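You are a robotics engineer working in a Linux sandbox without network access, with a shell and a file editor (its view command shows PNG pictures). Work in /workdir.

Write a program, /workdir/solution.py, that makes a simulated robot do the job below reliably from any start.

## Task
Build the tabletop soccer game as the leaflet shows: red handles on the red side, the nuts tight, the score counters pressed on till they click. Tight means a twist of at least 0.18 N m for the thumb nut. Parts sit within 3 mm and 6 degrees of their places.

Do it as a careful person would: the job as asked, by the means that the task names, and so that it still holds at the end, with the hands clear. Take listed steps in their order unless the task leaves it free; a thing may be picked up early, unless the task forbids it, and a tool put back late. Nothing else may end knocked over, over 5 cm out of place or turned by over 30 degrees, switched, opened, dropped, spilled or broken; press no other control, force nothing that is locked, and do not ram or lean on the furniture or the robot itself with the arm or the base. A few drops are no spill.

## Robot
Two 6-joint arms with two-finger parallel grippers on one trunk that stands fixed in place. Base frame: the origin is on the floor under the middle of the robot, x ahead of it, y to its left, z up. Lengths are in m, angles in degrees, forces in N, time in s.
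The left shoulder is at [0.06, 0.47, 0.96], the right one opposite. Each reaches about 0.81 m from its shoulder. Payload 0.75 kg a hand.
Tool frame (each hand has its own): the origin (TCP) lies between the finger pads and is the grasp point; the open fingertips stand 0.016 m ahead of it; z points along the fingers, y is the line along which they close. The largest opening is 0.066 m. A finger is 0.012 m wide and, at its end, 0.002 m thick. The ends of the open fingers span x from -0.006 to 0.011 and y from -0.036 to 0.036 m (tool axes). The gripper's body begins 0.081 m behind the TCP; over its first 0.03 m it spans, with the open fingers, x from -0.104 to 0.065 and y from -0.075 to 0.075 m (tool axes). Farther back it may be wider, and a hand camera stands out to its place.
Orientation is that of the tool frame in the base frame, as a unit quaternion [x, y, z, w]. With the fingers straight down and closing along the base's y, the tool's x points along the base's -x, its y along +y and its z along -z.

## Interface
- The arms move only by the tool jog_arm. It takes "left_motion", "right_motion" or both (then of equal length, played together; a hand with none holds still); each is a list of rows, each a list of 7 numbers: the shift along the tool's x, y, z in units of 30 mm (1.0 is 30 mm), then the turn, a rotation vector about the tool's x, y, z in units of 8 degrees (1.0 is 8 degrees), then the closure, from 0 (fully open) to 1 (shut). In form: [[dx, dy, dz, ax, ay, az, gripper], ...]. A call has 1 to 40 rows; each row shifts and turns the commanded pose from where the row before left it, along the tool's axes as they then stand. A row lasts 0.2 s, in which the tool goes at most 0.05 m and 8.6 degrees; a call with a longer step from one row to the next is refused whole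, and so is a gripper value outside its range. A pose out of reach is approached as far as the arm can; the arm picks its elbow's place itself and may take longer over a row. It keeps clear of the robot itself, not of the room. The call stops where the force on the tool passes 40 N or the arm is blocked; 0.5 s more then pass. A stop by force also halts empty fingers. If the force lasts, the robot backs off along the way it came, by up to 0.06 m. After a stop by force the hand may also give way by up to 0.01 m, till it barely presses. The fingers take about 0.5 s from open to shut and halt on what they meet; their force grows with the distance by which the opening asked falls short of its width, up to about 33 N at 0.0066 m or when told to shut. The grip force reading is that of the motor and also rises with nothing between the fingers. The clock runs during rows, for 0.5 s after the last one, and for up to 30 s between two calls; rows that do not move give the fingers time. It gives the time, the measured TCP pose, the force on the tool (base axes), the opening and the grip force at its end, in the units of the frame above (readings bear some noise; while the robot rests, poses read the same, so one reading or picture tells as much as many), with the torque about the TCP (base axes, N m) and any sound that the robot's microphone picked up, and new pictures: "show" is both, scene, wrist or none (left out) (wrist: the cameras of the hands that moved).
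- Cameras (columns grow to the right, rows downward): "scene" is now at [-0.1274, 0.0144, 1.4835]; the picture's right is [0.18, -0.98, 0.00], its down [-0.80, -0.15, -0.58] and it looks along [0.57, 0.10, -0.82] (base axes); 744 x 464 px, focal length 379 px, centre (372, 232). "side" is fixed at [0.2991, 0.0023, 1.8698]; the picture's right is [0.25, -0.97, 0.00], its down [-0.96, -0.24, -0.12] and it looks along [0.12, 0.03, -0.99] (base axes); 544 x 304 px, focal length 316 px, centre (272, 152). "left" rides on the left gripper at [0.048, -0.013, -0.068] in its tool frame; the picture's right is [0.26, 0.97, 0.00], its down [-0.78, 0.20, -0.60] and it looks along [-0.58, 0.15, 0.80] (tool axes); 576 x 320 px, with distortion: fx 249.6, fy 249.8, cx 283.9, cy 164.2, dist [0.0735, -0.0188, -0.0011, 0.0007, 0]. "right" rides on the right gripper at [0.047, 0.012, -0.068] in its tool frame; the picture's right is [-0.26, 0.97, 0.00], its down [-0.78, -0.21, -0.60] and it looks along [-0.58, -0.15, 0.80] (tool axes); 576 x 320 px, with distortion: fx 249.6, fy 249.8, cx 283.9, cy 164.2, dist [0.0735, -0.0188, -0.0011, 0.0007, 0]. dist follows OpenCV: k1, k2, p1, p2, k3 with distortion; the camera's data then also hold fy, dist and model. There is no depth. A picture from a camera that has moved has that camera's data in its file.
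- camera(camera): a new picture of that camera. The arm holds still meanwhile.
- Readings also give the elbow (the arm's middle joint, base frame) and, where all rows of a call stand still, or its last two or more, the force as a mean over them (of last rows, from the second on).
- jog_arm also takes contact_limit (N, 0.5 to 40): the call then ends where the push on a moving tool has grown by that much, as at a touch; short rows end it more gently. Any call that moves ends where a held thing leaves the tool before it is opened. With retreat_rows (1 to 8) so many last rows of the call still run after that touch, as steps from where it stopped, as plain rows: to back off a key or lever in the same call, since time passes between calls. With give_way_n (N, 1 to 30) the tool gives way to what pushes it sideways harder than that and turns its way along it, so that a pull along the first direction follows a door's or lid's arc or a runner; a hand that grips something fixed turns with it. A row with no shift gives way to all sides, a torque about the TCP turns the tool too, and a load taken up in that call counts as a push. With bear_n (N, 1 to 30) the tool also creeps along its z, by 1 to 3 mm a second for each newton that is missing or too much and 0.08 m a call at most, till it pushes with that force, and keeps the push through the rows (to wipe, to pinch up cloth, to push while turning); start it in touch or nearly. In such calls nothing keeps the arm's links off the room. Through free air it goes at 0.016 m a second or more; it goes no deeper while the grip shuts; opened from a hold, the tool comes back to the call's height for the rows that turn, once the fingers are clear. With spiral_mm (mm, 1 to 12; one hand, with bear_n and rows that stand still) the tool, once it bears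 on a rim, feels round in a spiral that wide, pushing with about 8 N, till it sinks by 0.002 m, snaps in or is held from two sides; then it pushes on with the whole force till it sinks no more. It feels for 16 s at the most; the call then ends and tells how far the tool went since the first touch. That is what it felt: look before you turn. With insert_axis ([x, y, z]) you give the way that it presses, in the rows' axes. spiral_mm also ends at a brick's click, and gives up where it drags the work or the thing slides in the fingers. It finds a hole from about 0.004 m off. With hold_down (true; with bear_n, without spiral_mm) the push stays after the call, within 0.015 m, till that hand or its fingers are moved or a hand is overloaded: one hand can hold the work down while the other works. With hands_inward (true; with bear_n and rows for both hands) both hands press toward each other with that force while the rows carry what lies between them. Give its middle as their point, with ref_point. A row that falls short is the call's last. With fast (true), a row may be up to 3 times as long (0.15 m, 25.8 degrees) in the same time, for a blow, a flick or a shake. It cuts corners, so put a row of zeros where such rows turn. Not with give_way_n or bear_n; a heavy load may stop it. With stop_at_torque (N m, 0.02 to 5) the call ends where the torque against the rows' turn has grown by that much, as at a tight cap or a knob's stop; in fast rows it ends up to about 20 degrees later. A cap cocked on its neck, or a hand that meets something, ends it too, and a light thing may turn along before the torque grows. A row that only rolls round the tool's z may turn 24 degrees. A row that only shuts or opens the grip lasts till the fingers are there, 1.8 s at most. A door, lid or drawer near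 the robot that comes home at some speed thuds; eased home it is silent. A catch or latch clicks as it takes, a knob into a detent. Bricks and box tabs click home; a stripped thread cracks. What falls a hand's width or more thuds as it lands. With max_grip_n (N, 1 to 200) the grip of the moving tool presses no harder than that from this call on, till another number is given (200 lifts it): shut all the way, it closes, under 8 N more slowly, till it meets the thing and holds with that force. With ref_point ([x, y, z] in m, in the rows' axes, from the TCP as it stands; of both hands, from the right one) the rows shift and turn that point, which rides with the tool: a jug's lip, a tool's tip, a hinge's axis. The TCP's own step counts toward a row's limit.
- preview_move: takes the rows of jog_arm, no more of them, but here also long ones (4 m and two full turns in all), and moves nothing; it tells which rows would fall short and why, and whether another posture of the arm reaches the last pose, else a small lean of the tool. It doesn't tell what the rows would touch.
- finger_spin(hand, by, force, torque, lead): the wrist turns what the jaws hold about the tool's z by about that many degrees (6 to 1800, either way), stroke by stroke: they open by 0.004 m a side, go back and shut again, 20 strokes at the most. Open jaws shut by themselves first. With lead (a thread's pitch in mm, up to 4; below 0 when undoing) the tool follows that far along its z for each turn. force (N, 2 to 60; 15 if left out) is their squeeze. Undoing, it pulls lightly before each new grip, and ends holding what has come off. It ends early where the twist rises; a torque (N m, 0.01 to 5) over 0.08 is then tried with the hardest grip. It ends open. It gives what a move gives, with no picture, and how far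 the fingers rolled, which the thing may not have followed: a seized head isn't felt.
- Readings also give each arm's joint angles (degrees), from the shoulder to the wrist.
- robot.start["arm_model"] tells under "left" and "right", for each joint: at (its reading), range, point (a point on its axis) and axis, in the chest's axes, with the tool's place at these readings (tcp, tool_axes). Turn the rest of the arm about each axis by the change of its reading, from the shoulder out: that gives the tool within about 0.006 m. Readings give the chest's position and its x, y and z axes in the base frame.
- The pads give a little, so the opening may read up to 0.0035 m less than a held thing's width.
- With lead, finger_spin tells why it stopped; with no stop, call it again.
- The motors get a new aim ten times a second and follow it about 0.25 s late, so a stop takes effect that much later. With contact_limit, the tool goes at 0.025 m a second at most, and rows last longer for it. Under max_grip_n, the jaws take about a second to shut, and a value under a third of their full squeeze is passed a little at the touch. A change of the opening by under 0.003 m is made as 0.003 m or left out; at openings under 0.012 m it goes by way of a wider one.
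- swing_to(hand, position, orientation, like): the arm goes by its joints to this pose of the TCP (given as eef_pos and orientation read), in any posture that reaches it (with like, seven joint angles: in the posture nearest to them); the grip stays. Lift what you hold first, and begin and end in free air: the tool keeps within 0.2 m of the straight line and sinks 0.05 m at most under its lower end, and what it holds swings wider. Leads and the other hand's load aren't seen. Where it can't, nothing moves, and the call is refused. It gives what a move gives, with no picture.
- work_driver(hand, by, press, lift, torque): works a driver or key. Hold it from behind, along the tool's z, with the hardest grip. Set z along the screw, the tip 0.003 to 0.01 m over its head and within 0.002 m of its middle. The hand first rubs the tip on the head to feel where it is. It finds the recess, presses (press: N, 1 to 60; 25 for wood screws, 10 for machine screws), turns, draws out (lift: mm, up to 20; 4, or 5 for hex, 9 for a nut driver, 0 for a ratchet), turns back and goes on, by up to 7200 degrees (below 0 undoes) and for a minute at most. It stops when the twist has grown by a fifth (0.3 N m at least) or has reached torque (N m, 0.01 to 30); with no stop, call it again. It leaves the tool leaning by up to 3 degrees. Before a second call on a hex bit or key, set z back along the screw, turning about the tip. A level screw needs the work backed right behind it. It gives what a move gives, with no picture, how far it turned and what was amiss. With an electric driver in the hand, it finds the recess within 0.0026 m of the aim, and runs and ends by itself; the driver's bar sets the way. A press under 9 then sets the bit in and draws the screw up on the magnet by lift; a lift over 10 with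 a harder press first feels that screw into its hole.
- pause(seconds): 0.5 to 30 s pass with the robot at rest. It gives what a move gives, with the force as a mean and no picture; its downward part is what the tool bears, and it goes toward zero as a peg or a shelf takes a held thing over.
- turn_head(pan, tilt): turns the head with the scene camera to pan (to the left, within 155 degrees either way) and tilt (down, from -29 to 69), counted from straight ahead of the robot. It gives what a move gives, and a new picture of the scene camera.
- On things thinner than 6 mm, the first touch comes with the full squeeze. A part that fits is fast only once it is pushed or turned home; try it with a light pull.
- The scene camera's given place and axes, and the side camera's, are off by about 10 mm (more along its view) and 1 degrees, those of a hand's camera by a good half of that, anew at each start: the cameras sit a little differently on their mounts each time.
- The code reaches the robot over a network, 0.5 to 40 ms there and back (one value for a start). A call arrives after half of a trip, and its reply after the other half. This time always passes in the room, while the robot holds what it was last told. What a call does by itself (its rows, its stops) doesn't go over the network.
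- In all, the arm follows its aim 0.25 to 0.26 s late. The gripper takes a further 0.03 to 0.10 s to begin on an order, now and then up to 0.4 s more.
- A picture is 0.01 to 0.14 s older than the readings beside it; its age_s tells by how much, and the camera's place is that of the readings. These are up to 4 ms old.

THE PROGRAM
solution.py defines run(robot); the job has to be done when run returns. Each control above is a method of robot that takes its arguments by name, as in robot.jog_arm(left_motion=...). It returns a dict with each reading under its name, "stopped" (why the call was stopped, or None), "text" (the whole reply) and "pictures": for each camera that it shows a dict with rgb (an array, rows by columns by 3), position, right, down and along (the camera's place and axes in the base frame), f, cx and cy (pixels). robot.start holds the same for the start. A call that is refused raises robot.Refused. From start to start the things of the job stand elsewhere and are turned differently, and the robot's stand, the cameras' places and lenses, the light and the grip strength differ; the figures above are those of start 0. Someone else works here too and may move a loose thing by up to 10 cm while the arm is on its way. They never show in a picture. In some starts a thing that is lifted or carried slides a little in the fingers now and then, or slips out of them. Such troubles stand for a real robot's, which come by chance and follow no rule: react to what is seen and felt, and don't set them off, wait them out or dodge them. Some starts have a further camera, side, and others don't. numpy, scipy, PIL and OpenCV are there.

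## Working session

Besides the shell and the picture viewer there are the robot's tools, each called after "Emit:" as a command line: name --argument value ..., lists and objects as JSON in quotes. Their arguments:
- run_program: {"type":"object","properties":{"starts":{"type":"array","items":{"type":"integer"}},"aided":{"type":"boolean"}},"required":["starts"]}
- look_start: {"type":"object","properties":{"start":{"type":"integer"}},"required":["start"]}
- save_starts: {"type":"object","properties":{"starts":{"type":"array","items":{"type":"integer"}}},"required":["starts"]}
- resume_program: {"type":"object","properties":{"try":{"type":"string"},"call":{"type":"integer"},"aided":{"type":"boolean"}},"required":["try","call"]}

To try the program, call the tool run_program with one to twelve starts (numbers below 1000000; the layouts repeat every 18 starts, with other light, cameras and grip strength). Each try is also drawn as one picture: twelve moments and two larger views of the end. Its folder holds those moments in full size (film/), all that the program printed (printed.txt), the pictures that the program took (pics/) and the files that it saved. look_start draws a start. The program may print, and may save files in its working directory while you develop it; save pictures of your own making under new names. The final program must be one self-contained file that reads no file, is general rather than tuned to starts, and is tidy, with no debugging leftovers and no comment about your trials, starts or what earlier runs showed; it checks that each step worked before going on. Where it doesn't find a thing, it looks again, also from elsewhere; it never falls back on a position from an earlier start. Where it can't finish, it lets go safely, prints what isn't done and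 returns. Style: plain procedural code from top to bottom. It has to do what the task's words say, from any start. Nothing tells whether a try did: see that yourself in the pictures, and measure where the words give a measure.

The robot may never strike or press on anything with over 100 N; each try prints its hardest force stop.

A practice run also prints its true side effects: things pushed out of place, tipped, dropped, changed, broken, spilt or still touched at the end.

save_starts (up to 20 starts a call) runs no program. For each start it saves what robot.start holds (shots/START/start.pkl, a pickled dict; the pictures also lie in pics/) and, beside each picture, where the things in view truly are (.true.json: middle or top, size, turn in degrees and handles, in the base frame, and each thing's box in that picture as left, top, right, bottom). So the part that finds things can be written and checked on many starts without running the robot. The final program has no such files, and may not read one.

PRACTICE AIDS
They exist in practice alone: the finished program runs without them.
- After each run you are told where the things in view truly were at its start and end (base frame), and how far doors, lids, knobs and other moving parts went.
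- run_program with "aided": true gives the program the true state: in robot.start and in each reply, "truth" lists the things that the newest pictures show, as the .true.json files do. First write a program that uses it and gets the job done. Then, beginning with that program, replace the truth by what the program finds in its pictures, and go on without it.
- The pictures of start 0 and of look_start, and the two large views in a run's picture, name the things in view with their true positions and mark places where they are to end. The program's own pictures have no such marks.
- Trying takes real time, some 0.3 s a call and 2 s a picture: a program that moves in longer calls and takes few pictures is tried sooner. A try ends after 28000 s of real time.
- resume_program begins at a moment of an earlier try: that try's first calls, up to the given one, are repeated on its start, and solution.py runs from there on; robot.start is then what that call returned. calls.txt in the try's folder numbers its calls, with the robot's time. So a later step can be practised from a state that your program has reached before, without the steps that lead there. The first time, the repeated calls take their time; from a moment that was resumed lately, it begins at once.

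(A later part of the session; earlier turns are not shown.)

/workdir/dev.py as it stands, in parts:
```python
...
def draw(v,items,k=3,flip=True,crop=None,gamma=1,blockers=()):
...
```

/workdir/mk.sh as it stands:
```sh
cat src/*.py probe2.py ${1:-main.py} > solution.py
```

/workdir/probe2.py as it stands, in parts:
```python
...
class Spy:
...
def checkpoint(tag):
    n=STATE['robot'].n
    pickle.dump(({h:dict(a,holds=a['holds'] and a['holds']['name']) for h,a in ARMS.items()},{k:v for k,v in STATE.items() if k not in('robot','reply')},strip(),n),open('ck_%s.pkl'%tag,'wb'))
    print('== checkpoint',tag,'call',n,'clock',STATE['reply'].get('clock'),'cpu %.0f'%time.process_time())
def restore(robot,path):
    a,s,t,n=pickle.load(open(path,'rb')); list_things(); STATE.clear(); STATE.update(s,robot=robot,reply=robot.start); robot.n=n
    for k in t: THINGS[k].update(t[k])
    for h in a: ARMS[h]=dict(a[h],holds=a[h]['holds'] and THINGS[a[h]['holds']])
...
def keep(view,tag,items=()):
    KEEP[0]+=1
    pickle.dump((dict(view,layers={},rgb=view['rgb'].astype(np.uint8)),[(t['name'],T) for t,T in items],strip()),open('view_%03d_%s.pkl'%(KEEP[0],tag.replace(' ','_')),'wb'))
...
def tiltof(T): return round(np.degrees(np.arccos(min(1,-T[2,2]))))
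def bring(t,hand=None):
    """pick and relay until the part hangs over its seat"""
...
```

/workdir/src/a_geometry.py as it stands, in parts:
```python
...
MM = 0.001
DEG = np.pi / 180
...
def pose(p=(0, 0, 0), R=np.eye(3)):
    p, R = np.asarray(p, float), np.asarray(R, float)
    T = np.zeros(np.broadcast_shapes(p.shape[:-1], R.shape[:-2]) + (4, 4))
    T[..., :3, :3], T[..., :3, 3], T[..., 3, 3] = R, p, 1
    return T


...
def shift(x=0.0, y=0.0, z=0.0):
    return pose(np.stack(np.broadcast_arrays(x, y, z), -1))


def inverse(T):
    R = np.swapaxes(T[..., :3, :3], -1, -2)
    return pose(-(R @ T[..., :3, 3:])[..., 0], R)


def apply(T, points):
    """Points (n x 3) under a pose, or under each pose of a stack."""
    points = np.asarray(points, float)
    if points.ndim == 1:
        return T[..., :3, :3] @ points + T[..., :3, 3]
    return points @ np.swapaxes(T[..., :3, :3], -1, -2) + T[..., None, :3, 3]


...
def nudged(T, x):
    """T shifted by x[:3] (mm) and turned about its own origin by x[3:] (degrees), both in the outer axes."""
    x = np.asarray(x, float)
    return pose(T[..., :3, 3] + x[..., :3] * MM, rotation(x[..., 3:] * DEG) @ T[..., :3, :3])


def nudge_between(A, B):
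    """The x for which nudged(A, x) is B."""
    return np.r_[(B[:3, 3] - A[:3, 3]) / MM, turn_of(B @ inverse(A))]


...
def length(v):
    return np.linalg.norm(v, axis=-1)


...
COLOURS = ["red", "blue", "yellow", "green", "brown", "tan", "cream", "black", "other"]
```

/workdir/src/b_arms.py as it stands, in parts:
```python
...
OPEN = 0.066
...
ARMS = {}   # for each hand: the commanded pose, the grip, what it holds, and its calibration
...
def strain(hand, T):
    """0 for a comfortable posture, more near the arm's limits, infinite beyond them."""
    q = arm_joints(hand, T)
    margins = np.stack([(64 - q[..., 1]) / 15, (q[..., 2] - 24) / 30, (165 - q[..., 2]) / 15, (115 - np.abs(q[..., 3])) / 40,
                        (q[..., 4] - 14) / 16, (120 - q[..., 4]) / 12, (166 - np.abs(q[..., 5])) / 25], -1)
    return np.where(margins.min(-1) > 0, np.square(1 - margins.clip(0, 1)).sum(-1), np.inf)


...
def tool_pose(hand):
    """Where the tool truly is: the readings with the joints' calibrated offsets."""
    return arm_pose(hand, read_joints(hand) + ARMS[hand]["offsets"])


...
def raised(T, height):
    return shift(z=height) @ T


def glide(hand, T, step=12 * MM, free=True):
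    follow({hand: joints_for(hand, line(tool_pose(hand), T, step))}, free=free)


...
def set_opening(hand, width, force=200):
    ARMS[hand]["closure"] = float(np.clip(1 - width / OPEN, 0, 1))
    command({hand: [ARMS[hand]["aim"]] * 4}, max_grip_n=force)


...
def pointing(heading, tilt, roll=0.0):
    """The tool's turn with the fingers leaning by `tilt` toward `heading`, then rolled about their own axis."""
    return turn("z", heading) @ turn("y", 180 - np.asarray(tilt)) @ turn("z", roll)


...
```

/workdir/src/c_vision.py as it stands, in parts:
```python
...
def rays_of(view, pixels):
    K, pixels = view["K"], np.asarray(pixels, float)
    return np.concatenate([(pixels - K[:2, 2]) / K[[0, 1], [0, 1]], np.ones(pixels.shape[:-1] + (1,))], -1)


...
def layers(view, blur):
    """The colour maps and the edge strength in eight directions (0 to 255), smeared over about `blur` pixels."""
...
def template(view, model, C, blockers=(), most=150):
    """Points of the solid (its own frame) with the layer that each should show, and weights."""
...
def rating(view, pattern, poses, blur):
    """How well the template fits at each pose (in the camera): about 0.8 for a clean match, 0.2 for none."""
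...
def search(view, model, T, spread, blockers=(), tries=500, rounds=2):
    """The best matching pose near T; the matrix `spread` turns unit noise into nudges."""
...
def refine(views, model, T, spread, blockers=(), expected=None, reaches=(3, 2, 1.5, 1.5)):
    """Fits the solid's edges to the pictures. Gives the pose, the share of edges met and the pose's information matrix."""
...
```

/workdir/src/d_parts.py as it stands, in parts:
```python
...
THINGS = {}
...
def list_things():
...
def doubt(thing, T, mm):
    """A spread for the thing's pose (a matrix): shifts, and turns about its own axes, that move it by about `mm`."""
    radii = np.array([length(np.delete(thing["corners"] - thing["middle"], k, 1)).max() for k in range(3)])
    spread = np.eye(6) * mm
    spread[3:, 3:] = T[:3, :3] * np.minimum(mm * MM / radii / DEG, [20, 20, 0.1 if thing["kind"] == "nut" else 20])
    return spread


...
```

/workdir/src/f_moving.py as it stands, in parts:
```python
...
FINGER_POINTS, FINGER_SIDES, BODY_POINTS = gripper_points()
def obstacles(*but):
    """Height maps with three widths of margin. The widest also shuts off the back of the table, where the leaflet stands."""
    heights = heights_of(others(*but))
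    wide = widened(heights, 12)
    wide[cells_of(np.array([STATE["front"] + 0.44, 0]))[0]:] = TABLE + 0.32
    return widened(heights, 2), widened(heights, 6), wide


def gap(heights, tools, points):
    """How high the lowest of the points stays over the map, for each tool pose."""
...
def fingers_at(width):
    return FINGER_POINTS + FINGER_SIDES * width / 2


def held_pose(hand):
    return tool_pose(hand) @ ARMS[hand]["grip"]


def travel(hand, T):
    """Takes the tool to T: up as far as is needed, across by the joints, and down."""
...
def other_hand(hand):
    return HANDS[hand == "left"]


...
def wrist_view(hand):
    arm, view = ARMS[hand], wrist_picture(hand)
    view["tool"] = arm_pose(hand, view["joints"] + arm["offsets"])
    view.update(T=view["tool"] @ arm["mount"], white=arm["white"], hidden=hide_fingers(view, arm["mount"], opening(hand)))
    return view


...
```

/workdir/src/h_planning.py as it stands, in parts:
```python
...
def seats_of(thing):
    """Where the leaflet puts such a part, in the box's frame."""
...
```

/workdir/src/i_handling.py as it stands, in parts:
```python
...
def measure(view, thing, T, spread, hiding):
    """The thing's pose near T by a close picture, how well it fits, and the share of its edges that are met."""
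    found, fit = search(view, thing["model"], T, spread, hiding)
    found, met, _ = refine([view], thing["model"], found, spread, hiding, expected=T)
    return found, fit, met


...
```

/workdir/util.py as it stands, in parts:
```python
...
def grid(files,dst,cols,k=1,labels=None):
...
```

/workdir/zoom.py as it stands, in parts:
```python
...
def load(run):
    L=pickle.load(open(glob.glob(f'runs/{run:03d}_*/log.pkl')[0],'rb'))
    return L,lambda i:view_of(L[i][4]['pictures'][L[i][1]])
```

```bash
cd /workdir && ls runs/021_start14/film runs/021_start14/pics | head -30; ls v | head -50; cat util.py zoom.py | head -40
```

```text
runs/021_start14/film:
00_203s.png
01_225s.png
02_251s.png
03_294s.png
04_345s.png
05_406s.png
06_455s.png
07_535s.png
08_630s.png
09_740s.png
10_828s.png
11_963s.png

runs/021_start14/pics:
114_scene.json
114_scene.png
117_right.json
117_right.png
121_right.json
121_right.png
129_right.json
129_right.png
131_right.json
131_right.png
295_right.json
295_right.png
299_right.json
299_right.png
307_right.json
box.png
f.png
v.png
import cv2, numpy as np, json, glob, pickle
def up(src, dst, k=2, crop=None):
    im=cv2.imread(src)
    if crop: im=im[crop[1]:crop[3],crop[0]:crop[2]]
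    cv2.imwrite(dst, cv2.resize(im,None,fx=k,fy=k,interpolation=cv2.INTER_CUBIC))
def grid(files,dst,cols,k=1,labels=None):
    ims=[cv2.imread(f) if isinstance(f,str) else f for f in files]
    ims=[cv2.resize(i,None,fx=k,fy=k,interpolation=cv2.INTER_CUBIC if k>1 else cv2.INTER_AREA) for i in ims]
    h=max(i.shape[0] for i in ims); w=max(i.shape[1] for i in ims)
    rows=(len(ims)+cols-1)//cols
    out=np.zeros((rows*h,cols*w,3),np.uint8)
    for n,i in enumerate(ims):
        if labels: cv2.putText(i,str(labels[n]),(4,16),cv2.FONT_HERSHEY_SIMPLEX,0.55,(0,255,255),1,cv2.LINE_AA)
        out[n//cols*h:n//cols*h+i.shape[0], n%cols*w:n%cols*w+i.shape[1]]=i
    cv2.imwrite(dst,out)
import sys
from util import *
from geo import *
def zoom(v,crop,k):
    im=v['rgb'][::-1,::-1,::-1][crop[1]:crop[3],crop[0]:crop[2]]
    im=cv2.resize(im,None,fx=k,fy=k,interpolation=cv2.INTER_CUBIC)
    for x in range(crop[0],crop[2]):
        if x%20==0: cv2.line(im,(int((x-crop[0]+.5)*k),0),(int((x-crop[0]+.5)*k),8),(0,255,255)); cv2.putText(im,str(x),(int((x-crop[0])*k)-10,20),0,.4,(0,255,255))
    for y in range(crop[1],crop[3]):
        if y%20==0: cv2.line(im,(0,int((y-crop[1]+.5)*k)),(8,int((y-crop[1]+.5)*k)),(0,255,255)); cv2.putText(im,str(y),(10,int((y-crop[1])*k)+5),0,.4,(0,255,255))
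    return im
def load(run):
    L=pickle.load(open(glob.glob(f'runs/{run:03d}_*/log.pkl')[0],'rb'))
    return L,lambda i:view_of(L[i][4]['pictures'][L[i][1]])
```

```bash
cd /workdir && cat > t.py <<'E'
from dev import *
list_things()
ims=[]
for n,crop in ((4,(200,80,420,320)),(11,(170,80,390,320))):
    v,items,st=pickle.load(open(glob.glob('runs/021*/view_%03d*'%n)[0],'rb')); v['rgb']=v['rgb'].astype(np.float32)
    its=[(THINGS[n]['model'],T) for n,T in items]
    ims.append(draw(v,its,3.5,gamma=.75,blockers=its,crop=crop))
grid(ims,'v/v.png',2)
E
python3 t.py
```

```text
(no output)
```

View /workdir/v/v.png

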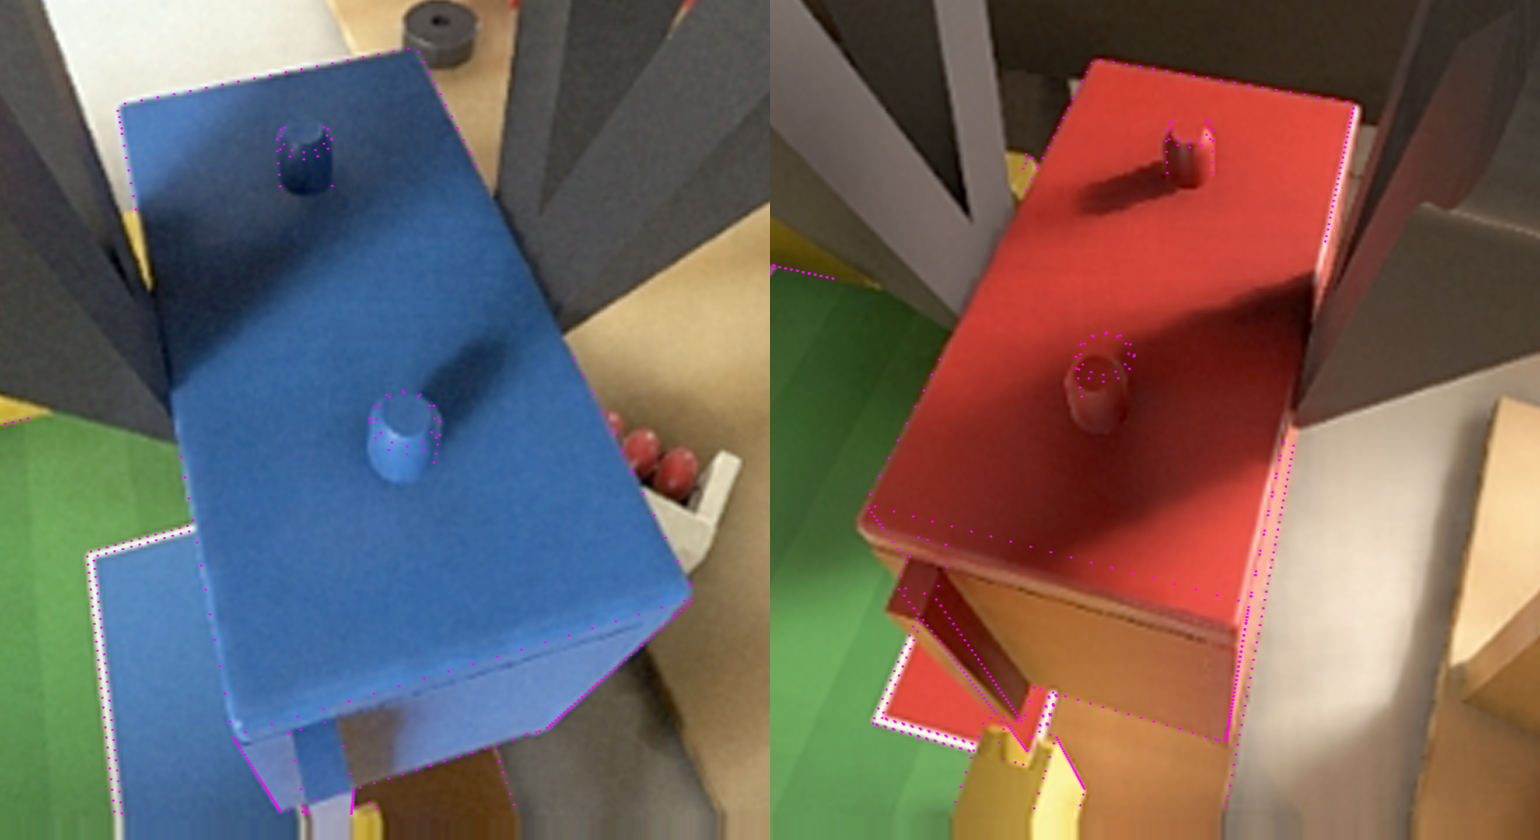

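```bash
cd /workdir && cat >> probe2.py <<'E'
def body_cloud(hand,T): return apply(T,np.vstack([BODY_POINTS,fingers_at(OPEN)]))
def observe(hand,target,azim,slope,dist=.19):
    from scipy.spatial import cKDTree
    arm=ARMS[hand]; tree=cKDTree(body_cloud(other_hand(hand),tool_pose(other_hand(hand))))
    heading,tilt,roll,distance=(g.ravel() for g in np.meshgrid(range(0,360,15),range(15,66,10),range(0,360,15),(dist-.04,dist,dist+.04,dist+.08)))
    R=pointing(heading,tilt,roll); ray=rays_of(arm['lens'],[arm['lens']['K'][0,2],80])
    spot=apply(arm['mount'],distance[:,None]*ray/length(ray)); tools=pose(target-(R[:,:3,:3]@spot[...,None])[...,0])@R
    cost=strain(hand,tools)+10*distance
    d=(tools@arm['mount'])[:,:3,3]-target; d/=length(d)[:,None]
    want=np.array([np.cos(azim*DEG)*np.sin(slope*DEG),np.sin(azim*DEG)*np.sin(slope*DEG),np.cos(slope*DEG)])
    cost+=(np.arccos((d@want).clip(-1,1))/DEG/10)**2
    for k in np.argsort(cost)[:600]:
        if gap(obstacles()[2],tools[k][None],np.vstack([BODY_POINTS,fingers_at(OPEN)]))[0]>.012 and tree.query(body_cloud(hand,tools[k]))[0].min()>.04: break
    else: print('no view'); return None
    print('observe',azim,slope,d[k],distance[k],tiltof(tools[k]),cost[k])
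    set_opening(hand,OPEN)
    away=pose(d[k]*[.08,.08,0]+[0,0,.03])@tools[k]
    travel(hand,away); glide(hand,tools[k]); v=wrist_view(hand); glide(hand,away)
    return v
E
cat > m_x.py <<'E'
def run(robot):
    robot=Spy(robot)
    restore(robot,'/workdir/runs/016_start14/ck_box.pkl')
    t=THINGS['blue goal']; hand,T=bring(t); checkpoint('over')
    box=THINGS['box']; B=T@inverse(seats_of(t)[0])
    for az,sl in ((90,60),(135,60),(45,60)):
        v=observe('left',apply(T,[.004,0,.058]),az,sl)
        if v is None: continue
        P=held_pose(hand); spread=np.diag([3,3,3,.5,.5,.5])
        B2,fit,met=measure(v,box,B,spread,[(t['model'],P)])
        P2,f2,m2=measure(v,t,B2@inverse(B)@P,doubt(t,P,2),[(box['model'],B2)])
        S=raised(seats_of(t)[0],.0584)
        print('box',fit,met,nudge_between(B,B2),'goal',f2,m2,'own',nudge_between(np.eye(4),inverse(B@S)@P),'obs',nudge_between(np.eye(4),inverse(B2@S)@P2))
        keep(v,'obs',[(t,P2),(box,B2)])
E
sh mk.sh m_x.py
```

```text
(no output)
```

Emit:
resume_program --try "016_start14" --call 88

```text
start 14: the program ran to its end; ended at 289 s after 36 calls; force stops 0; side effects: mg blue goal is still touched; picture: runs/022_start14/film.png
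truly, at the start (base frame, m): soccer game box middle [0.445, 0.08, 0.784], turned -90.0 degrees; red keeper rod middle [0.413, 0.375, 0.787], turned -99.0 degrees; blue striker rod middle [0.43, 0.48, 0.787], turned -99.0 degrees; red striker rod middle [0.404, 0.32, 0.787], turned -99.0 degrees; blue keeper rod middle [0.421, 0.426, 0.787], turned -99.0 degrees; red goal middle [0.533, -0.221, 0.783], turned -18.0 degrees; top rail middle [0.435, -0.298, 0.762], turned 0.0 degrees; blue goal middle [0.429, -0.226, 0.783], turned 99.0 degrees; top rail middle [0.435, -0.352, 0.762], turned 0.0 degrees; red score counter middle [0.351, -0.126, 0.756], turned 101.0 degrees; thumb nut middle [0.57, -0.147, 0.755], turned -90.0 degrees; thumb nut middle [0.51, -0.147, 0.755], turned -90.0 degrees; blue score counter middle [0.291, -0.231, 0.756], turned -7.0 degrees; thumb nut middle [0.61, -0.303, 0.749], turned -121.0 degrees; thumb nut middle [0.335, -0.195, 0.755], turned -98.0 degrees; soccer parts board middle [0.435, -0.25, 0.748], turned -90.0 degrees
truly, at the end (base frame, m): soccer game box middle [0.334, 0.086, 0.784], turned -92.0 degrees; red keeper rod middle [0.413, 0.375, 0.787], turned -99.0 degrees; blue striker rod middle [0.43, 0.48, 0.787], turned -99.0 degrees; red striker rod middle [0.404, 0.32, 0.787], turned -99.0 degrees; blue keeper rod middle [0.421, 0.426, 0.787], turned -99.0 degrees; red goal middle [0.533, -0.221, 0.783], turned -18.0 degrees; top rail middle [0.435, -0.298, 0.762], turned 0.0 degrees; blue goal middle [0.33, -0.056, 0.851], turned 88.0 degrees; top rail middle [0.435, -0.352, 0.762], turned 0.0 degrees; red score counter middle [0.351, -0.126, 0.756], turned 101.0 degrees; thumb nut middle [0.57, -0.147, 0.755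], turned -90.0 degrees; thumb nut middle [0.51, -0.147, 0.755], turned -90.0 degrees; blue score counter middle [0.291, -0.231, 0.756], turned -10.0 degrees; thumb nut middle [0.61, -0.303, 0.749], turned -121.0 degrees; thumb nut middle [0.335, -0.195, 0.755], turned -98.0 degrees; soccer parts board middle [0.435, -0.25, 0.748], turned -90.0 degrees
look blue goal [(np.float32(0.88), np.float64(0.84)), (np.float32(0.84), np.float64(0.84))] [ 4.7 -0.  -8.8  0.6  0.6 -0.8] (429.7 -204.9 745.7 yaw -80.3 tilt 0.2)
plan blue goal right 0.0 0 0 (332.1 -36.7 748.0 yaw -91.0 tilt 0.0) True
hover blue goal 0.82 0.88 [ 0.8  0.4 -0.3  0.1 -0.2 -0. ]
  down [ 0.4 -0.6  1.3  0.2 -0.1 -0.1]
  shut 0.0371 [-2.0, -0.9, -0.1]
  in hand 0.84 0.82 [-0.8 -0.1  0.  -0.2 -0.2  0. ]
  base 0.81 0.99 [ 1.1  0.5 -0.2  0.  -0.  -0.2]
  in hand 0.84 0.85 [-0.  0. -0.  0. -0. -0.]
  base 0.81 0.99 [-0.   0.3 -0.1  0.  -0.  -0. ]
  lined up [-0.3 -0.7 -0.1 -0.1  0.1 -0.2]
== checkpoint over call 108 clock 242.8 cpu 2
observe 90 60 [0.   0.85 0.53] 0.23 45 2.330221133697734
box 0.81447816 0.8565573770491803 [ 0.06 -1.37  0.54 -0.27  0.3  -0.08] goal 0.6656932 0.8473282442748091 own [-0.21  0.87  6.03  0.03  0.06 -0.19] obs [-1.45 -0.12  6.52 -0.03  0.66 -0.2 ]
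observe 135 60 [-0.57  0.67  0.48] 0.23 55 2.5511232228463285
box 0.74356425 0.9 [ 0.13 -1.53  0.57 -0.08  0.44 -0.06] goal 0.7417115 0.7836644591611479 own [-0.45  1.1   6.77  0.03  0.17 -0.3 ] obs [-1.27  0.84  7.3  -0.35  0.83  0.03]
observe 45 60 [0.67 0.57 0.47] 0.23 65 2.4936971491785207
box 0.8165587 0.9219088937093276 [-0.39 -1.22  1.27  0.06  0.34 -0.01] goal 0.6895936 0.7660044150110376 own [-0.46  1.41  7.37  0.03  0.17 -0.31] obs [-1.15 -0.12  8.02  0.35  0.78 -0.61]
```

```bash
cd /workdir && cat > t.py <<'E'
from dev import *
list_things()
ims=[]
for f in sorted(glob.glob('runs/022*/view_*obs*')):
    v,items,st=pickle.load(open(f,'rb')); v['rgb']=v['rgb'].astype(np.float32)
    its=[(THINGS[n]['model'],T) for n,T in items]
    ims.append(draw(v,[],3.5,gamma=.75,blockers=its,crop=(220,150,370,310)))
grid(ims,'v/v.png',3)
E
python3 t.py
```

```text
(no output)
```

View /workdir/v/v.png

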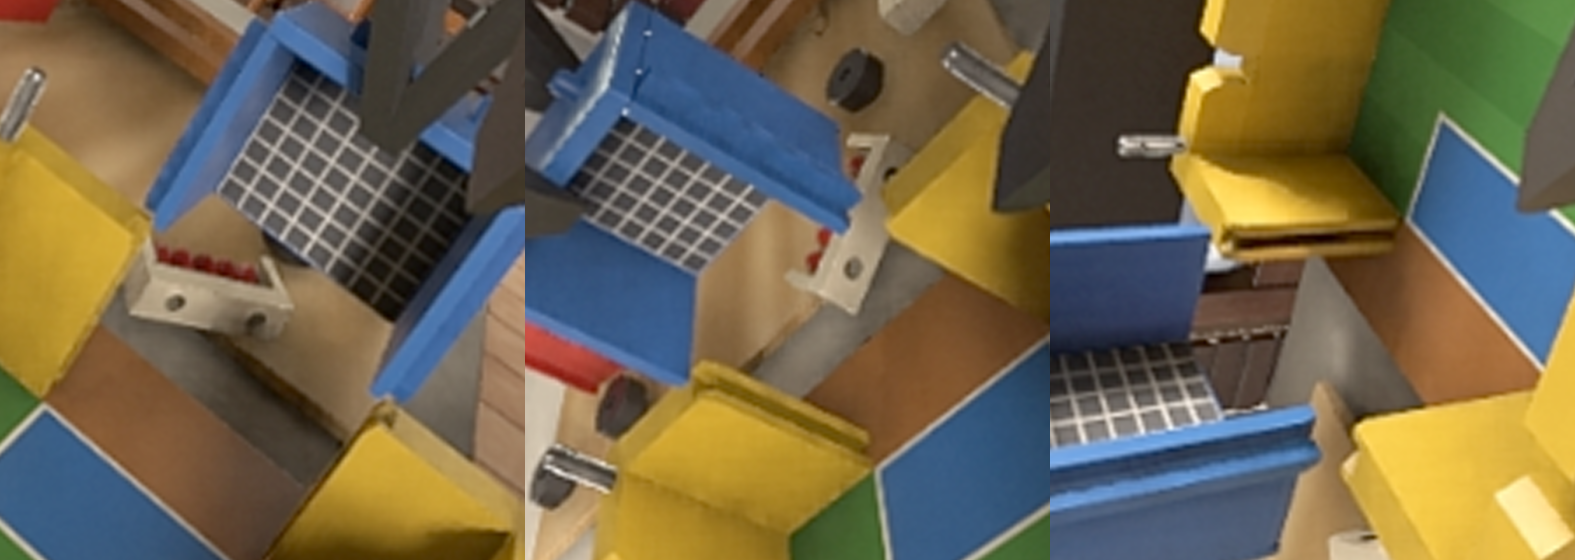

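```bash
cd /workdir && for r in 017 018 019; do echo == $r; sed -n '/^def run/,$p' runs/${r}*/solution.py | cut -c1-200; head -c 1800 runs/${r}*/printed.txt; done
```

```text
== 017
def run(robot):
    robot=Spy(robot)
    restore(robot,'/workdir/runs/016_start14/ck_box.pkl')
    h='right'; print(STATE['reply']['right_eef_pos'],STATE['reply']['right_orientation'],STATE['reply']['right_joint angles'])
    T=shift(.40,-.05,.88)@pointing(50,10,20); travel(h,T)
    c=arm_joints(h,ARMS[h]['aim']); log=[]
    def go(d,n=1):
        nonlocal c
        c=c+d; command({h:[arm_pose(h,c)]*n}); log.append((c.copy(),read_joints(h),read_pose(h),np.array(STATE['reply']['right_joint angles']),STATE['reply']['clock']))
    go(0)
    for s,n in ((1,10),(0,3),(-1,16),(0,3),(1,16)):
        for k in range(n): go(s*np.array([.06,.2,.15,.08,.08,.08]))
    for s in (-1,1,-1,1):
        go(s*np.array([.6,2,1.5,.8,.8,.8])); go(0); go(0)
    pickle.dump(log,open('log.pkl','wb'))
[0.2938, -0.4962, 1.0504] [-0.004, 1.0, 0.017, -0.01] [-7.9, -22.5, 0.0, 114.4, 1.7, 89.6, -8.4]
== 018
def run(robot):
    robot=Spy(robot)
    restore(robot,'/workdir/runs/016_start14/ck_box.pkl')
    h='right'; arm=ARMS[h]; rng=np.random.default_rng(0)
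    for T,step,gain in ((shift(.40,-.05,.86)@pointing(50,10,20),1,.6),(shift(.45,.0,.86)@pointing(50,30,0),2,.6),(shift(.30,-.1,.86)@pointing(0,0,60),1,.9),(shift(.40,-.05,.86)@pointing(50,0,100),.5,.
        R=turn('z',-50)
        travel(h,raised(T,.04))
        follow({h:joints_for(h,line(tool_pose(h),raised(T,step*.012),.005))},rest=False)
        out=[]
        for k in range(14):
            miss=nudge_between(tool_pose(h),T); out.append(np.r_[R[:3,:3]@miss[:3],length(miss[3:])])
            command({h:[nudged(arm['aim'],np.r_[gain*miss[:2],-step,.3*miss[3:]])]})
        out=np.array(out).round(1)
        print('step',step,'gain',gain)
        for j in range(4): print(' ',' '.join('%4.1f'%v for v in out[:,j]))
        arm['planned']=read_joints(h)
step 1 gain 0.6
   0.3  0.3  0.1 -0.2  0.2 -0.1 -0.6  0.3  0.6  0.9  0.8  0.4  0.8 -1.7
  -0.2 -0.3 -0.5 -0.4 -1.3 -1.1 -0.5  0.2  0.2  0.5  0.2  0.3  0.6  0.2
  -12.2 -11.7 -11.5 -9.9 -8.9 -7.8 -7.3 -5.9 -5.3 -2.5 -2.0 -0.5  1.9  1.8
   0.2  0.2  0.2  0.3  0.5  0.2  0.2  0.1  0.2  0.3  0.2  0.4  0.6  0.2
step 2 gain 0.6
  -1.0 -0.3 -0.4  0.5  1.2  1.7  1.7 -1.5 -2.0 -0.3 -0.3 -0.1  1.7  1.7
  -0.8 -1.2 -1.2 -1.2 -1.3 -0.6 -0.6 -0.3 -0.1 -0.1 -0.2  0.6  0.6  0.7
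  -28.2 -25.2 -24.0 -21.6 -15.9 -11.4 -9.2 -10.8 -10.5 -6.9 -6.7 -5.2 -1.1  3.1
   0.6  0.6  0.6  0.7  0.4  0.7  0.9  0.3  0.6  0.3  0.5  0.5  0.3  0.5
step 1 gain 0.9
  -3.3  0.0  0.7  2.4  2.1 -0.2 -1.9 -2.3 -0.6  0.4  0.6  0.3  0.3  0.2
  -0.9 -0.5 -0.5 -0.3 -0.3 -0.2  0.3  0.1  0.1  0.4 -0.0 -0.1 -0.0  0.0
  -15.5 -12.7 -11.2 -8.3 -7.1 -5.6 -5.4 -4.8 -2.6 -1.2 -0.6 -0.5 -0.2  0.0
   1.0  0.5  0.4  0.2  0.4  0.4  0.1  0.2  0.1  0.1  0.1  0.2  0.3  0.3
step 0.5 gain 0.6
   0.3 -0.0  0.1  1.9  1.8  1.8 -0.3 -2.0 -1.6 -0.2 -0.0 -0.0  0.3  1.3
  -0.8 -0.9 -0.9 -0.9 -0.9 -0.4 -0.6 -0.2 -0.0  0.1  0.1  0.2  1.0  0.9
  -5.0 -3.9 -3.5  0.4  1.5  2.5  3.2  3.5  5.5  7.8  8.5  8.8 11.8 13.3
   0.4  0.4  0.3  0.6  0.8  0.8  0.5  0.2  0.2  0.3  0.3  0.2  0.2  0.3
== 019
def run(robot):
    robot=Spy(robot)
    restore(robot,'/workdir/runs/016_start14/ck_box.pkl')
    for n in ('blue goal','red goal','red keeper rod','blue keeper rod','red striker rod','blue striker rod'):
        t=THINGS[n]; hand,T=bring(t); checkpoint('over_'+n.replace(' ','_'))
        if not insert(t,hand,T): return
    checkpoint('rods')
    t=THINGS['rail 1']; hand,T=bring(t); checkpoint('over_rail')
    insert(t,hand,T)
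look blue goal [(np.float32(0.87), np.float64(0.81)), (np.float32(0.86), np.float64(0.83))] [ 4.8  0.1 -9.   0.6  0.5 -0.8] (429.9 -204.8 745.5 yaw -80.3 tilt 0.2)
plan blue goal right 0.0 0 0 (332.1 -36.7 748.0 yaw -91.0 tilt 0.0) True
hover blue goal 0.81 0.87 [ 0.6  0.4  0.   0.1 -0.1 -0. ]
  down [ 0.4  0.1  1.2 -0.2 -0.2 -0. ]
  shut 0.0371 [6.1, 2.6, 3.7]
  in hand 0.82 0.83 [-0.4 -0.9  0.3  1.  -0.1 -0.2]
  box 0.83 0.97 [ 0.8 -0.1  0.2 -0.  -0.2 -0.1]
  in hand 0.82 0.85 [-0.1  0.2  0.  -0.3 -0.1 -0. ]
  box 0.84 0.92 [ 0.3  1.7 -0.4 -0.1  0.3 -0.2]
  lined up [ 0.8  0.2  0.7 -0.1 -0.  -0.1]
== checkpoint over_blue_goal call 111 clock 248.2 cpu 3
    feel -1.4/1 -0.8/3 -0.2/3 -0.0/11 1.4/11 2.8/13 drift [0.2 1.1]
entry 7.0 [ 1.25  1.77 57.5   0.29 -0.23 -0.09]
```

```bash
cd /workdir && cat > t.py <<'E'
from dev import *
import matplotlib; matplotlib.use('Agg'); import matplotlib.pyplot as P
L=pickle.load(open(glob.glob('runs/017*/log.pkl')[0],'rb'))
c=np.array([l[0] for l in L]); q=np.array([l[1] for l in L]); ja=np.array([l[3] for l in L])
f,a=P.subplots(2,3,figsize=(15,7))
for j in range(6):
    ax=a.flat[j]; ax.plot(c[:,j]-c[0,j],'.-'); ax.plot(q[:,j]-q[0,j],'.-'); ax.grid()
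P.tight_layout(); P.savefig('v/v.png',dpi=80)
print(ja[:,2]); print([round(l[4],1) for l in L][:10])
E
python3 t.py
```

```text
Traceback (most recent call last):
  File "/workdir/t.py", line 2, in <module>
    import matplotlib; matplotlib.use('Agg'); import matplotlib.pyplot as P
    ^^^^^^^^^^^^^^^^^
ModuleNotFoundError: No module named 'matplotlib'
```

View /workdir/v/v.png

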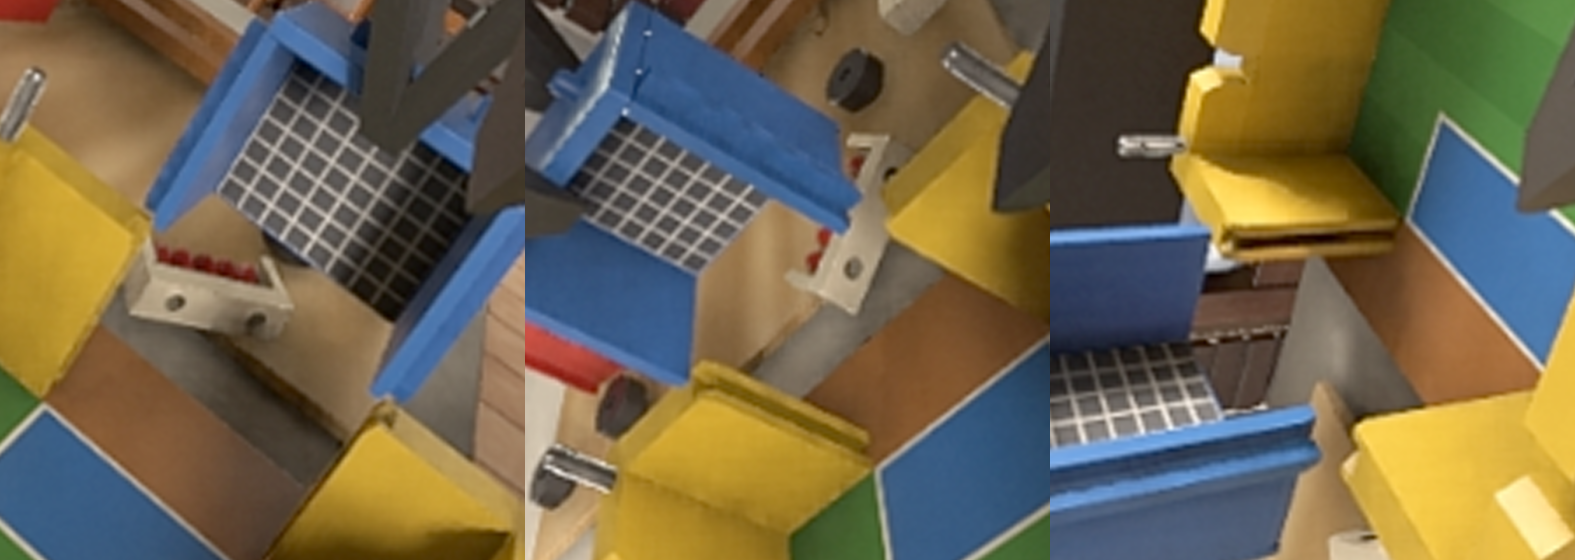

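```bash
cd /workdir && cat > t.py <<'E'
from dev import *
L=pickle.load(open(glob.glob('runs/017*/log.pkl')[0],'rb'))
c=np.array([l[0] for l in L]); q=np.array([l[1] for l in L]); ja=np.array([l[3] for l in L])
for j in range(6):
    print('j',j,'dc',' '.join('%3d'%round(100*x) for x in np.diff(c[:,j])[[0,10,13,29,32,48,49,51]]))
    print('  dq',' '.join('%3d'%round(100*x) for x in np.diff(q[:,j])))
print(ja[:,2]); print([round(l[4],1) for l in L][:10])
E
python3 t.py
```

```text
j 0 dc   6   0  -6   0   6 -60   0  60
  dq   0   3  19   5   0  -1  -3  10   7  10   0   4  -2   1   1  -4  -9  -4  -5  -1 -10 -13   0  -3  -6  -1  -2 -14 -11  -2  -1   2  -1   1   4   2   2  12   0  12   1  12   0   1  13  10   2   9 -38  -2  -1  40   0   1 -18  -2  -1  40   3   5
j 1 dc  20   0 -20   0  20 -200   0 200
  dq   0  -7  -5   8  -2   8  19  25  21  17  -3   3   4  -3   4  -4   0   0   7   0  -3  -5   6  -4   1 -16 -17 -51   9   1   1 -10  -7   7  -3  -7   4  -2  -2  -7   5  10   6  18  11  34  23  12   5  -1 -10   4   0  -9   7  -4  -3   9   7   2
j 2 dc  15   0 -15   0  15 -150   0 150
  dq   0  54  11 -16   7  -5  14  -1   9  26  20  -2  -2   9  -8 -15 -11   4 -24 -24 -26  -2 -27 -12  -2   6 -29  22 -50 -16 -12   9   8 -16  21  31  -6   5  22  17  -2   9  20  11  18  22   7  -9 -41 -10  13 100   8  18 -123   0   0  71   4   0
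j 3 dc   8   0  -8   0   8 -80   0  80
  dq   0   0   5   6   4  24   5  -1  11  -3   0 -11   7  -3   0   3  -7   4 -23 -25  18   5 -31  -8 -23   3 -22   8   1   0   0  -7   4  -4   0  21  10  -2  32 -12  31   3  16   4  -8  21   1   3 -58 -11   4  67   7   0 -74  -7  -7  60  14 -11
j 4 dc   8   0  -8   0   8 -80   0  80
  dq   0 -48  43  18  21   9  -8  17   5  14 -17   5   7  10   3   4 -39 -19   6  12  -9  -9  -2 -34 -10  -6  17 -85  41  15  11  -9 -17  25 -18   5  37  -4   2  -4  19  46 -23  -3   2  14  12  22 -47 -24 -19  30   2  -9  -2  -5  -7  44   7   4
j 5 dc   8   0  -8   0   8 -80   0  80
  dq   0   2  18  14   2   1  -5  22   6  10   0   8  -4   2   1  -5  -7  -6 -32  10 -16 -15  -1   0  -8  -2   4 -18 -11  -1  -1   2  -3   3   3  -3  -1  13  -1  17   3  12  18  -2  15  15   1   8 -66   2  -3  62  -3   1 -37   0   2  55   8   9
[0. 0. 0. 0. 0. 0. 0. 0. 0. 0. 0. 0. 0. 0. 0. 0. 0. 0. 0. 0. 0. 0. 0. 0. 0. 0. 0. 0. 0. 0. 0. 0. 0. 0. 0. 0. 0. 0. 0. 0. 0. 0. 0. 0. 0. 0. 0. 0. 0. 0. 0. 0. 0. 0. 0. 0. 0. 0. 0. 0. 0.]
[209.9, 210.6, 211.4, 212.1, 212.8, 213.5, 214.3, 215.0, 215.7, 216.4]
```

```bash
cd /workdir && cat > t.py <<'E'
from dev import *
list_things()
def about(T,F,sig):
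    S=np.zeros((6,6)); S[:3,:3]=S[3:,3:]=F[:3,:3]
    S[:3,3:]=np.cross(F[:3,:3].T,T[:3,3]-F[:3,3]).T*DEG/MM
    return S*sig
rng=np.random.default_rng(1)
for n in (11,7,4,9):
    v,items,st=pickle.load(open(glob.glob('runs/021*/view_%03d*'%n)[0],'rb')); v['rgb']=v['rgb'].astype(np.float32)
    t=THINGS[items[0][0]]; T0=items[0][1]; F=v['tool']@shift(.0025,0,.01)
    S=about(T0,F,[2,.5,2,1.2,2.5,.8]) if n!=9 else doubt(t,T0,2)
    print(n)
    for k in range(10):
        t0=time.time()
        T1=nudged(T0,S@rng.standard_normal(6)*.7)
        T,fit=search(v,t['model'],T1,S); T,met,_=refine([v],t['model'],T,S*2,expected=T0)
        eye=inverse(v['T']); r=rating(v,template(v,t['model'],eye@T,most=400),(eye@T)[None],1)[0]
        print('  %.2f %.2f %.2f'%(fit,r,met),nudge_between(inverse(F)@T0,inverse(F)@T).round(1),round(time.time()-t0,2))
E
python3 t.py
```

```text
11
  0.66 0.68 0.61 [-1.8 -1.   0.8  1.3 -2.5  1.2] 0.14
  0.70 0.68 0.64 [-0.5 -2.8  0.8  2.9 -1.7  0.9] 0.02
  0.66 0.68 0.63 [-0.5 -2.8  0.8  2.9 -1.7  0.9] 0.02
  0.64 0.66 0.59 [-0.1 -0.3  0.3  0.4 -0.1  0.1] 0.02
  0.61 0.61 0.50 [ 1.7  1.  -0.5 -1.2  3.8 -1.7] 0.02
  0.69 0.68 0.71 [-0.5 -1.1 -0.6  0.7 -2.5  1.2] 0.02
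  0.72 0.69 0.62 [-0.5 -2.8  0.9  2.9 -1.5  0.8] 0.02
  0.69 0.67 0.69 [-0.4 -1.  -0.7  0.6 -2.4  1.2] 0.03
  0.67 0.68 0.64 [-0.5 -2.8  0.8  2.9 -1.7  0.9] 0.02
  0.71 0.68 0.63 [-0.5 -2.8  0.8  2.9 -1.7  0.9] 0.02
7
  0.77 0.76 0.75 [-0.  -0.  -0.   0.  -0.1  0. ] 0.13
  0.75 0.75 0.67 [-0.4  0.   0.3 -0.1  0.3  0. ] 0.02
  0.75 0.76 0.75 [-0.  -0.  -0.   0.  -0.1  0. ] 0.02
  0.78 0.66 0.55 [-5.9 -0.1  2.9  0.2 -5.1  0.3] 0.02
  0.76 0.75 0.66 [-0.4  0.1  0.4 -0.1  0.3  0. ] 0.02
  0.76 0.76 0.70 [ 0.1  0.   0.1 -0.   0.3  0. ] 0.02
  0.76 0.76 0.73 [-0.1 -0.1 -0.1  0.1 -0.2  0. ] 0.02
  0.75 0.76 0.72 [ 0.  -0.1  0.1  0.1  0.3  0. ] 0.02
  0.76 0.76 0.74 [-0.5 -0.1  0.   0.1 -0.8 -0. ] 0.02
  0.75 0.76 0.74 [-0.  -0.1 -0.   0.1 -0.1  0. ] 0.02
4
  0.77 0.82 0.85 [-0. -0.  0.  0. -0.  0.] 0.12
  0.73 0.82 0.85 [-0. -0.  0.  0. -0.  0.] 0.02
  0.79 0.82 0.85 [-0.  0.  0. -0. -0.  0.] 0.02
  0.79 0.82 0.86 [ 0.  0. -0. -0.  0. -0.] 0.02
  0.81 0.82 0.85 [-0.  0.  0. -0. -0.  0.] 0.02
  0.80 0.82 0.85 [ 0. -0. -0.  0. -0.  0.] 0.02
  0.76 0.82 0.84 [-0. -0.  0.  0. -0.  0.] 0.02
  0.82 0.82 0.85 [-0. -0.  0.  0. -0.  0.] 0.02
  0.77 0.81 0.86 [-0.  -0.   0.   0.   0.   0.1] 0.02
  0.74 0.82 0.84 [-0. -0.  0.  0.  0.  0.] 0.02
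9
  0.74 0.72 0.62 [ 0.2  0.3 -1.7 -1.2 -1.8 -0.6] 0.13
  0.77 0.75 0.64 [-0.2 -1.5  1.7  2.1  0.1 -0.1] 0.02
  0.75 0.75 0.73 [-0.1 -0.2 -0.3  0.1 -0.6  0.1] 0.02
  0.72 0.77 0.64 [-0. -0.  0.  0. -0.  0.] 0.02
  0.72 0.75 0.70 [-0.1 -0.2 -0.3  0.1 -0.6  0.2] 0.02
  0.77 0.75 0.72 [-0.1 -0.2 -0.3  0.1 -0.6  0.1] 0.02
  0.78 0.77 0.64 [-0. -0.  0.  0.  0.  0.] 0.02
  0.75 0.74 0.65 [-0.2 -1.4  1.9  2.1  0.7 -0.2] 0.02
  0.75 0.75 0.72 [-0.1 -0.2 -0.3  0.1 -0.6  0.1] 0.02
  0.71 0.77 0.64 [-0. -0.  0.  0. -0.  0.] 0.02
```

```bash
cd /workdir && cat > t.py <<'E'
from dev import *
list_things()
v,items,st=pickle.load(open(glob.glob('runs/021*/view_011*')[0],'rb')); v['rgb']=v['rgb'].astype(np.float32)
t=THINGS[items[0][0]]; T0=items[0][1]; F=v['tool']@shift(.0025,0,.01)
ims=[]
for x in ([-0.5,-1.1,-0.6,0.7,-2.5,1.2],[-0.5,-2.8,.8,2.9,-1.7,.9]):
    T=F@nudged(inverse(F)@T0,x); print(inverse(v['tool'])@T)
    ims.append(draw(v,[(t['model'],T)],3.5,gamma=.75,crop=(180,80,360,320)))
st=layers(v,1); e=st[len(COLOURS):].max(0)
ims.append(cv2.cvtColor(cv2.resize(e[::-1,::-1][80:320,180:360],None,fx=3.5,fy=3.5),cv2.COLOR_GRAY2BGR))
grid(ims,'v/v.png',3,k=.8)
E
python3 t.py
```

```text
[[ 0.   -1.    0.   -0.  ]
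 [-1.   -0.    0.01  0.02]
 [-0.01 -0.   -1.    0.07]
 [ 0.    0.    0.    1.  ]]
[[ 0.   -1.   -0.01 -0.  ]
 [-1.   -0.    0.05  0.02]
 [-0.05  0.01 -1.    0.07]
 [ 0.    0.    0.    1.  ]]
```

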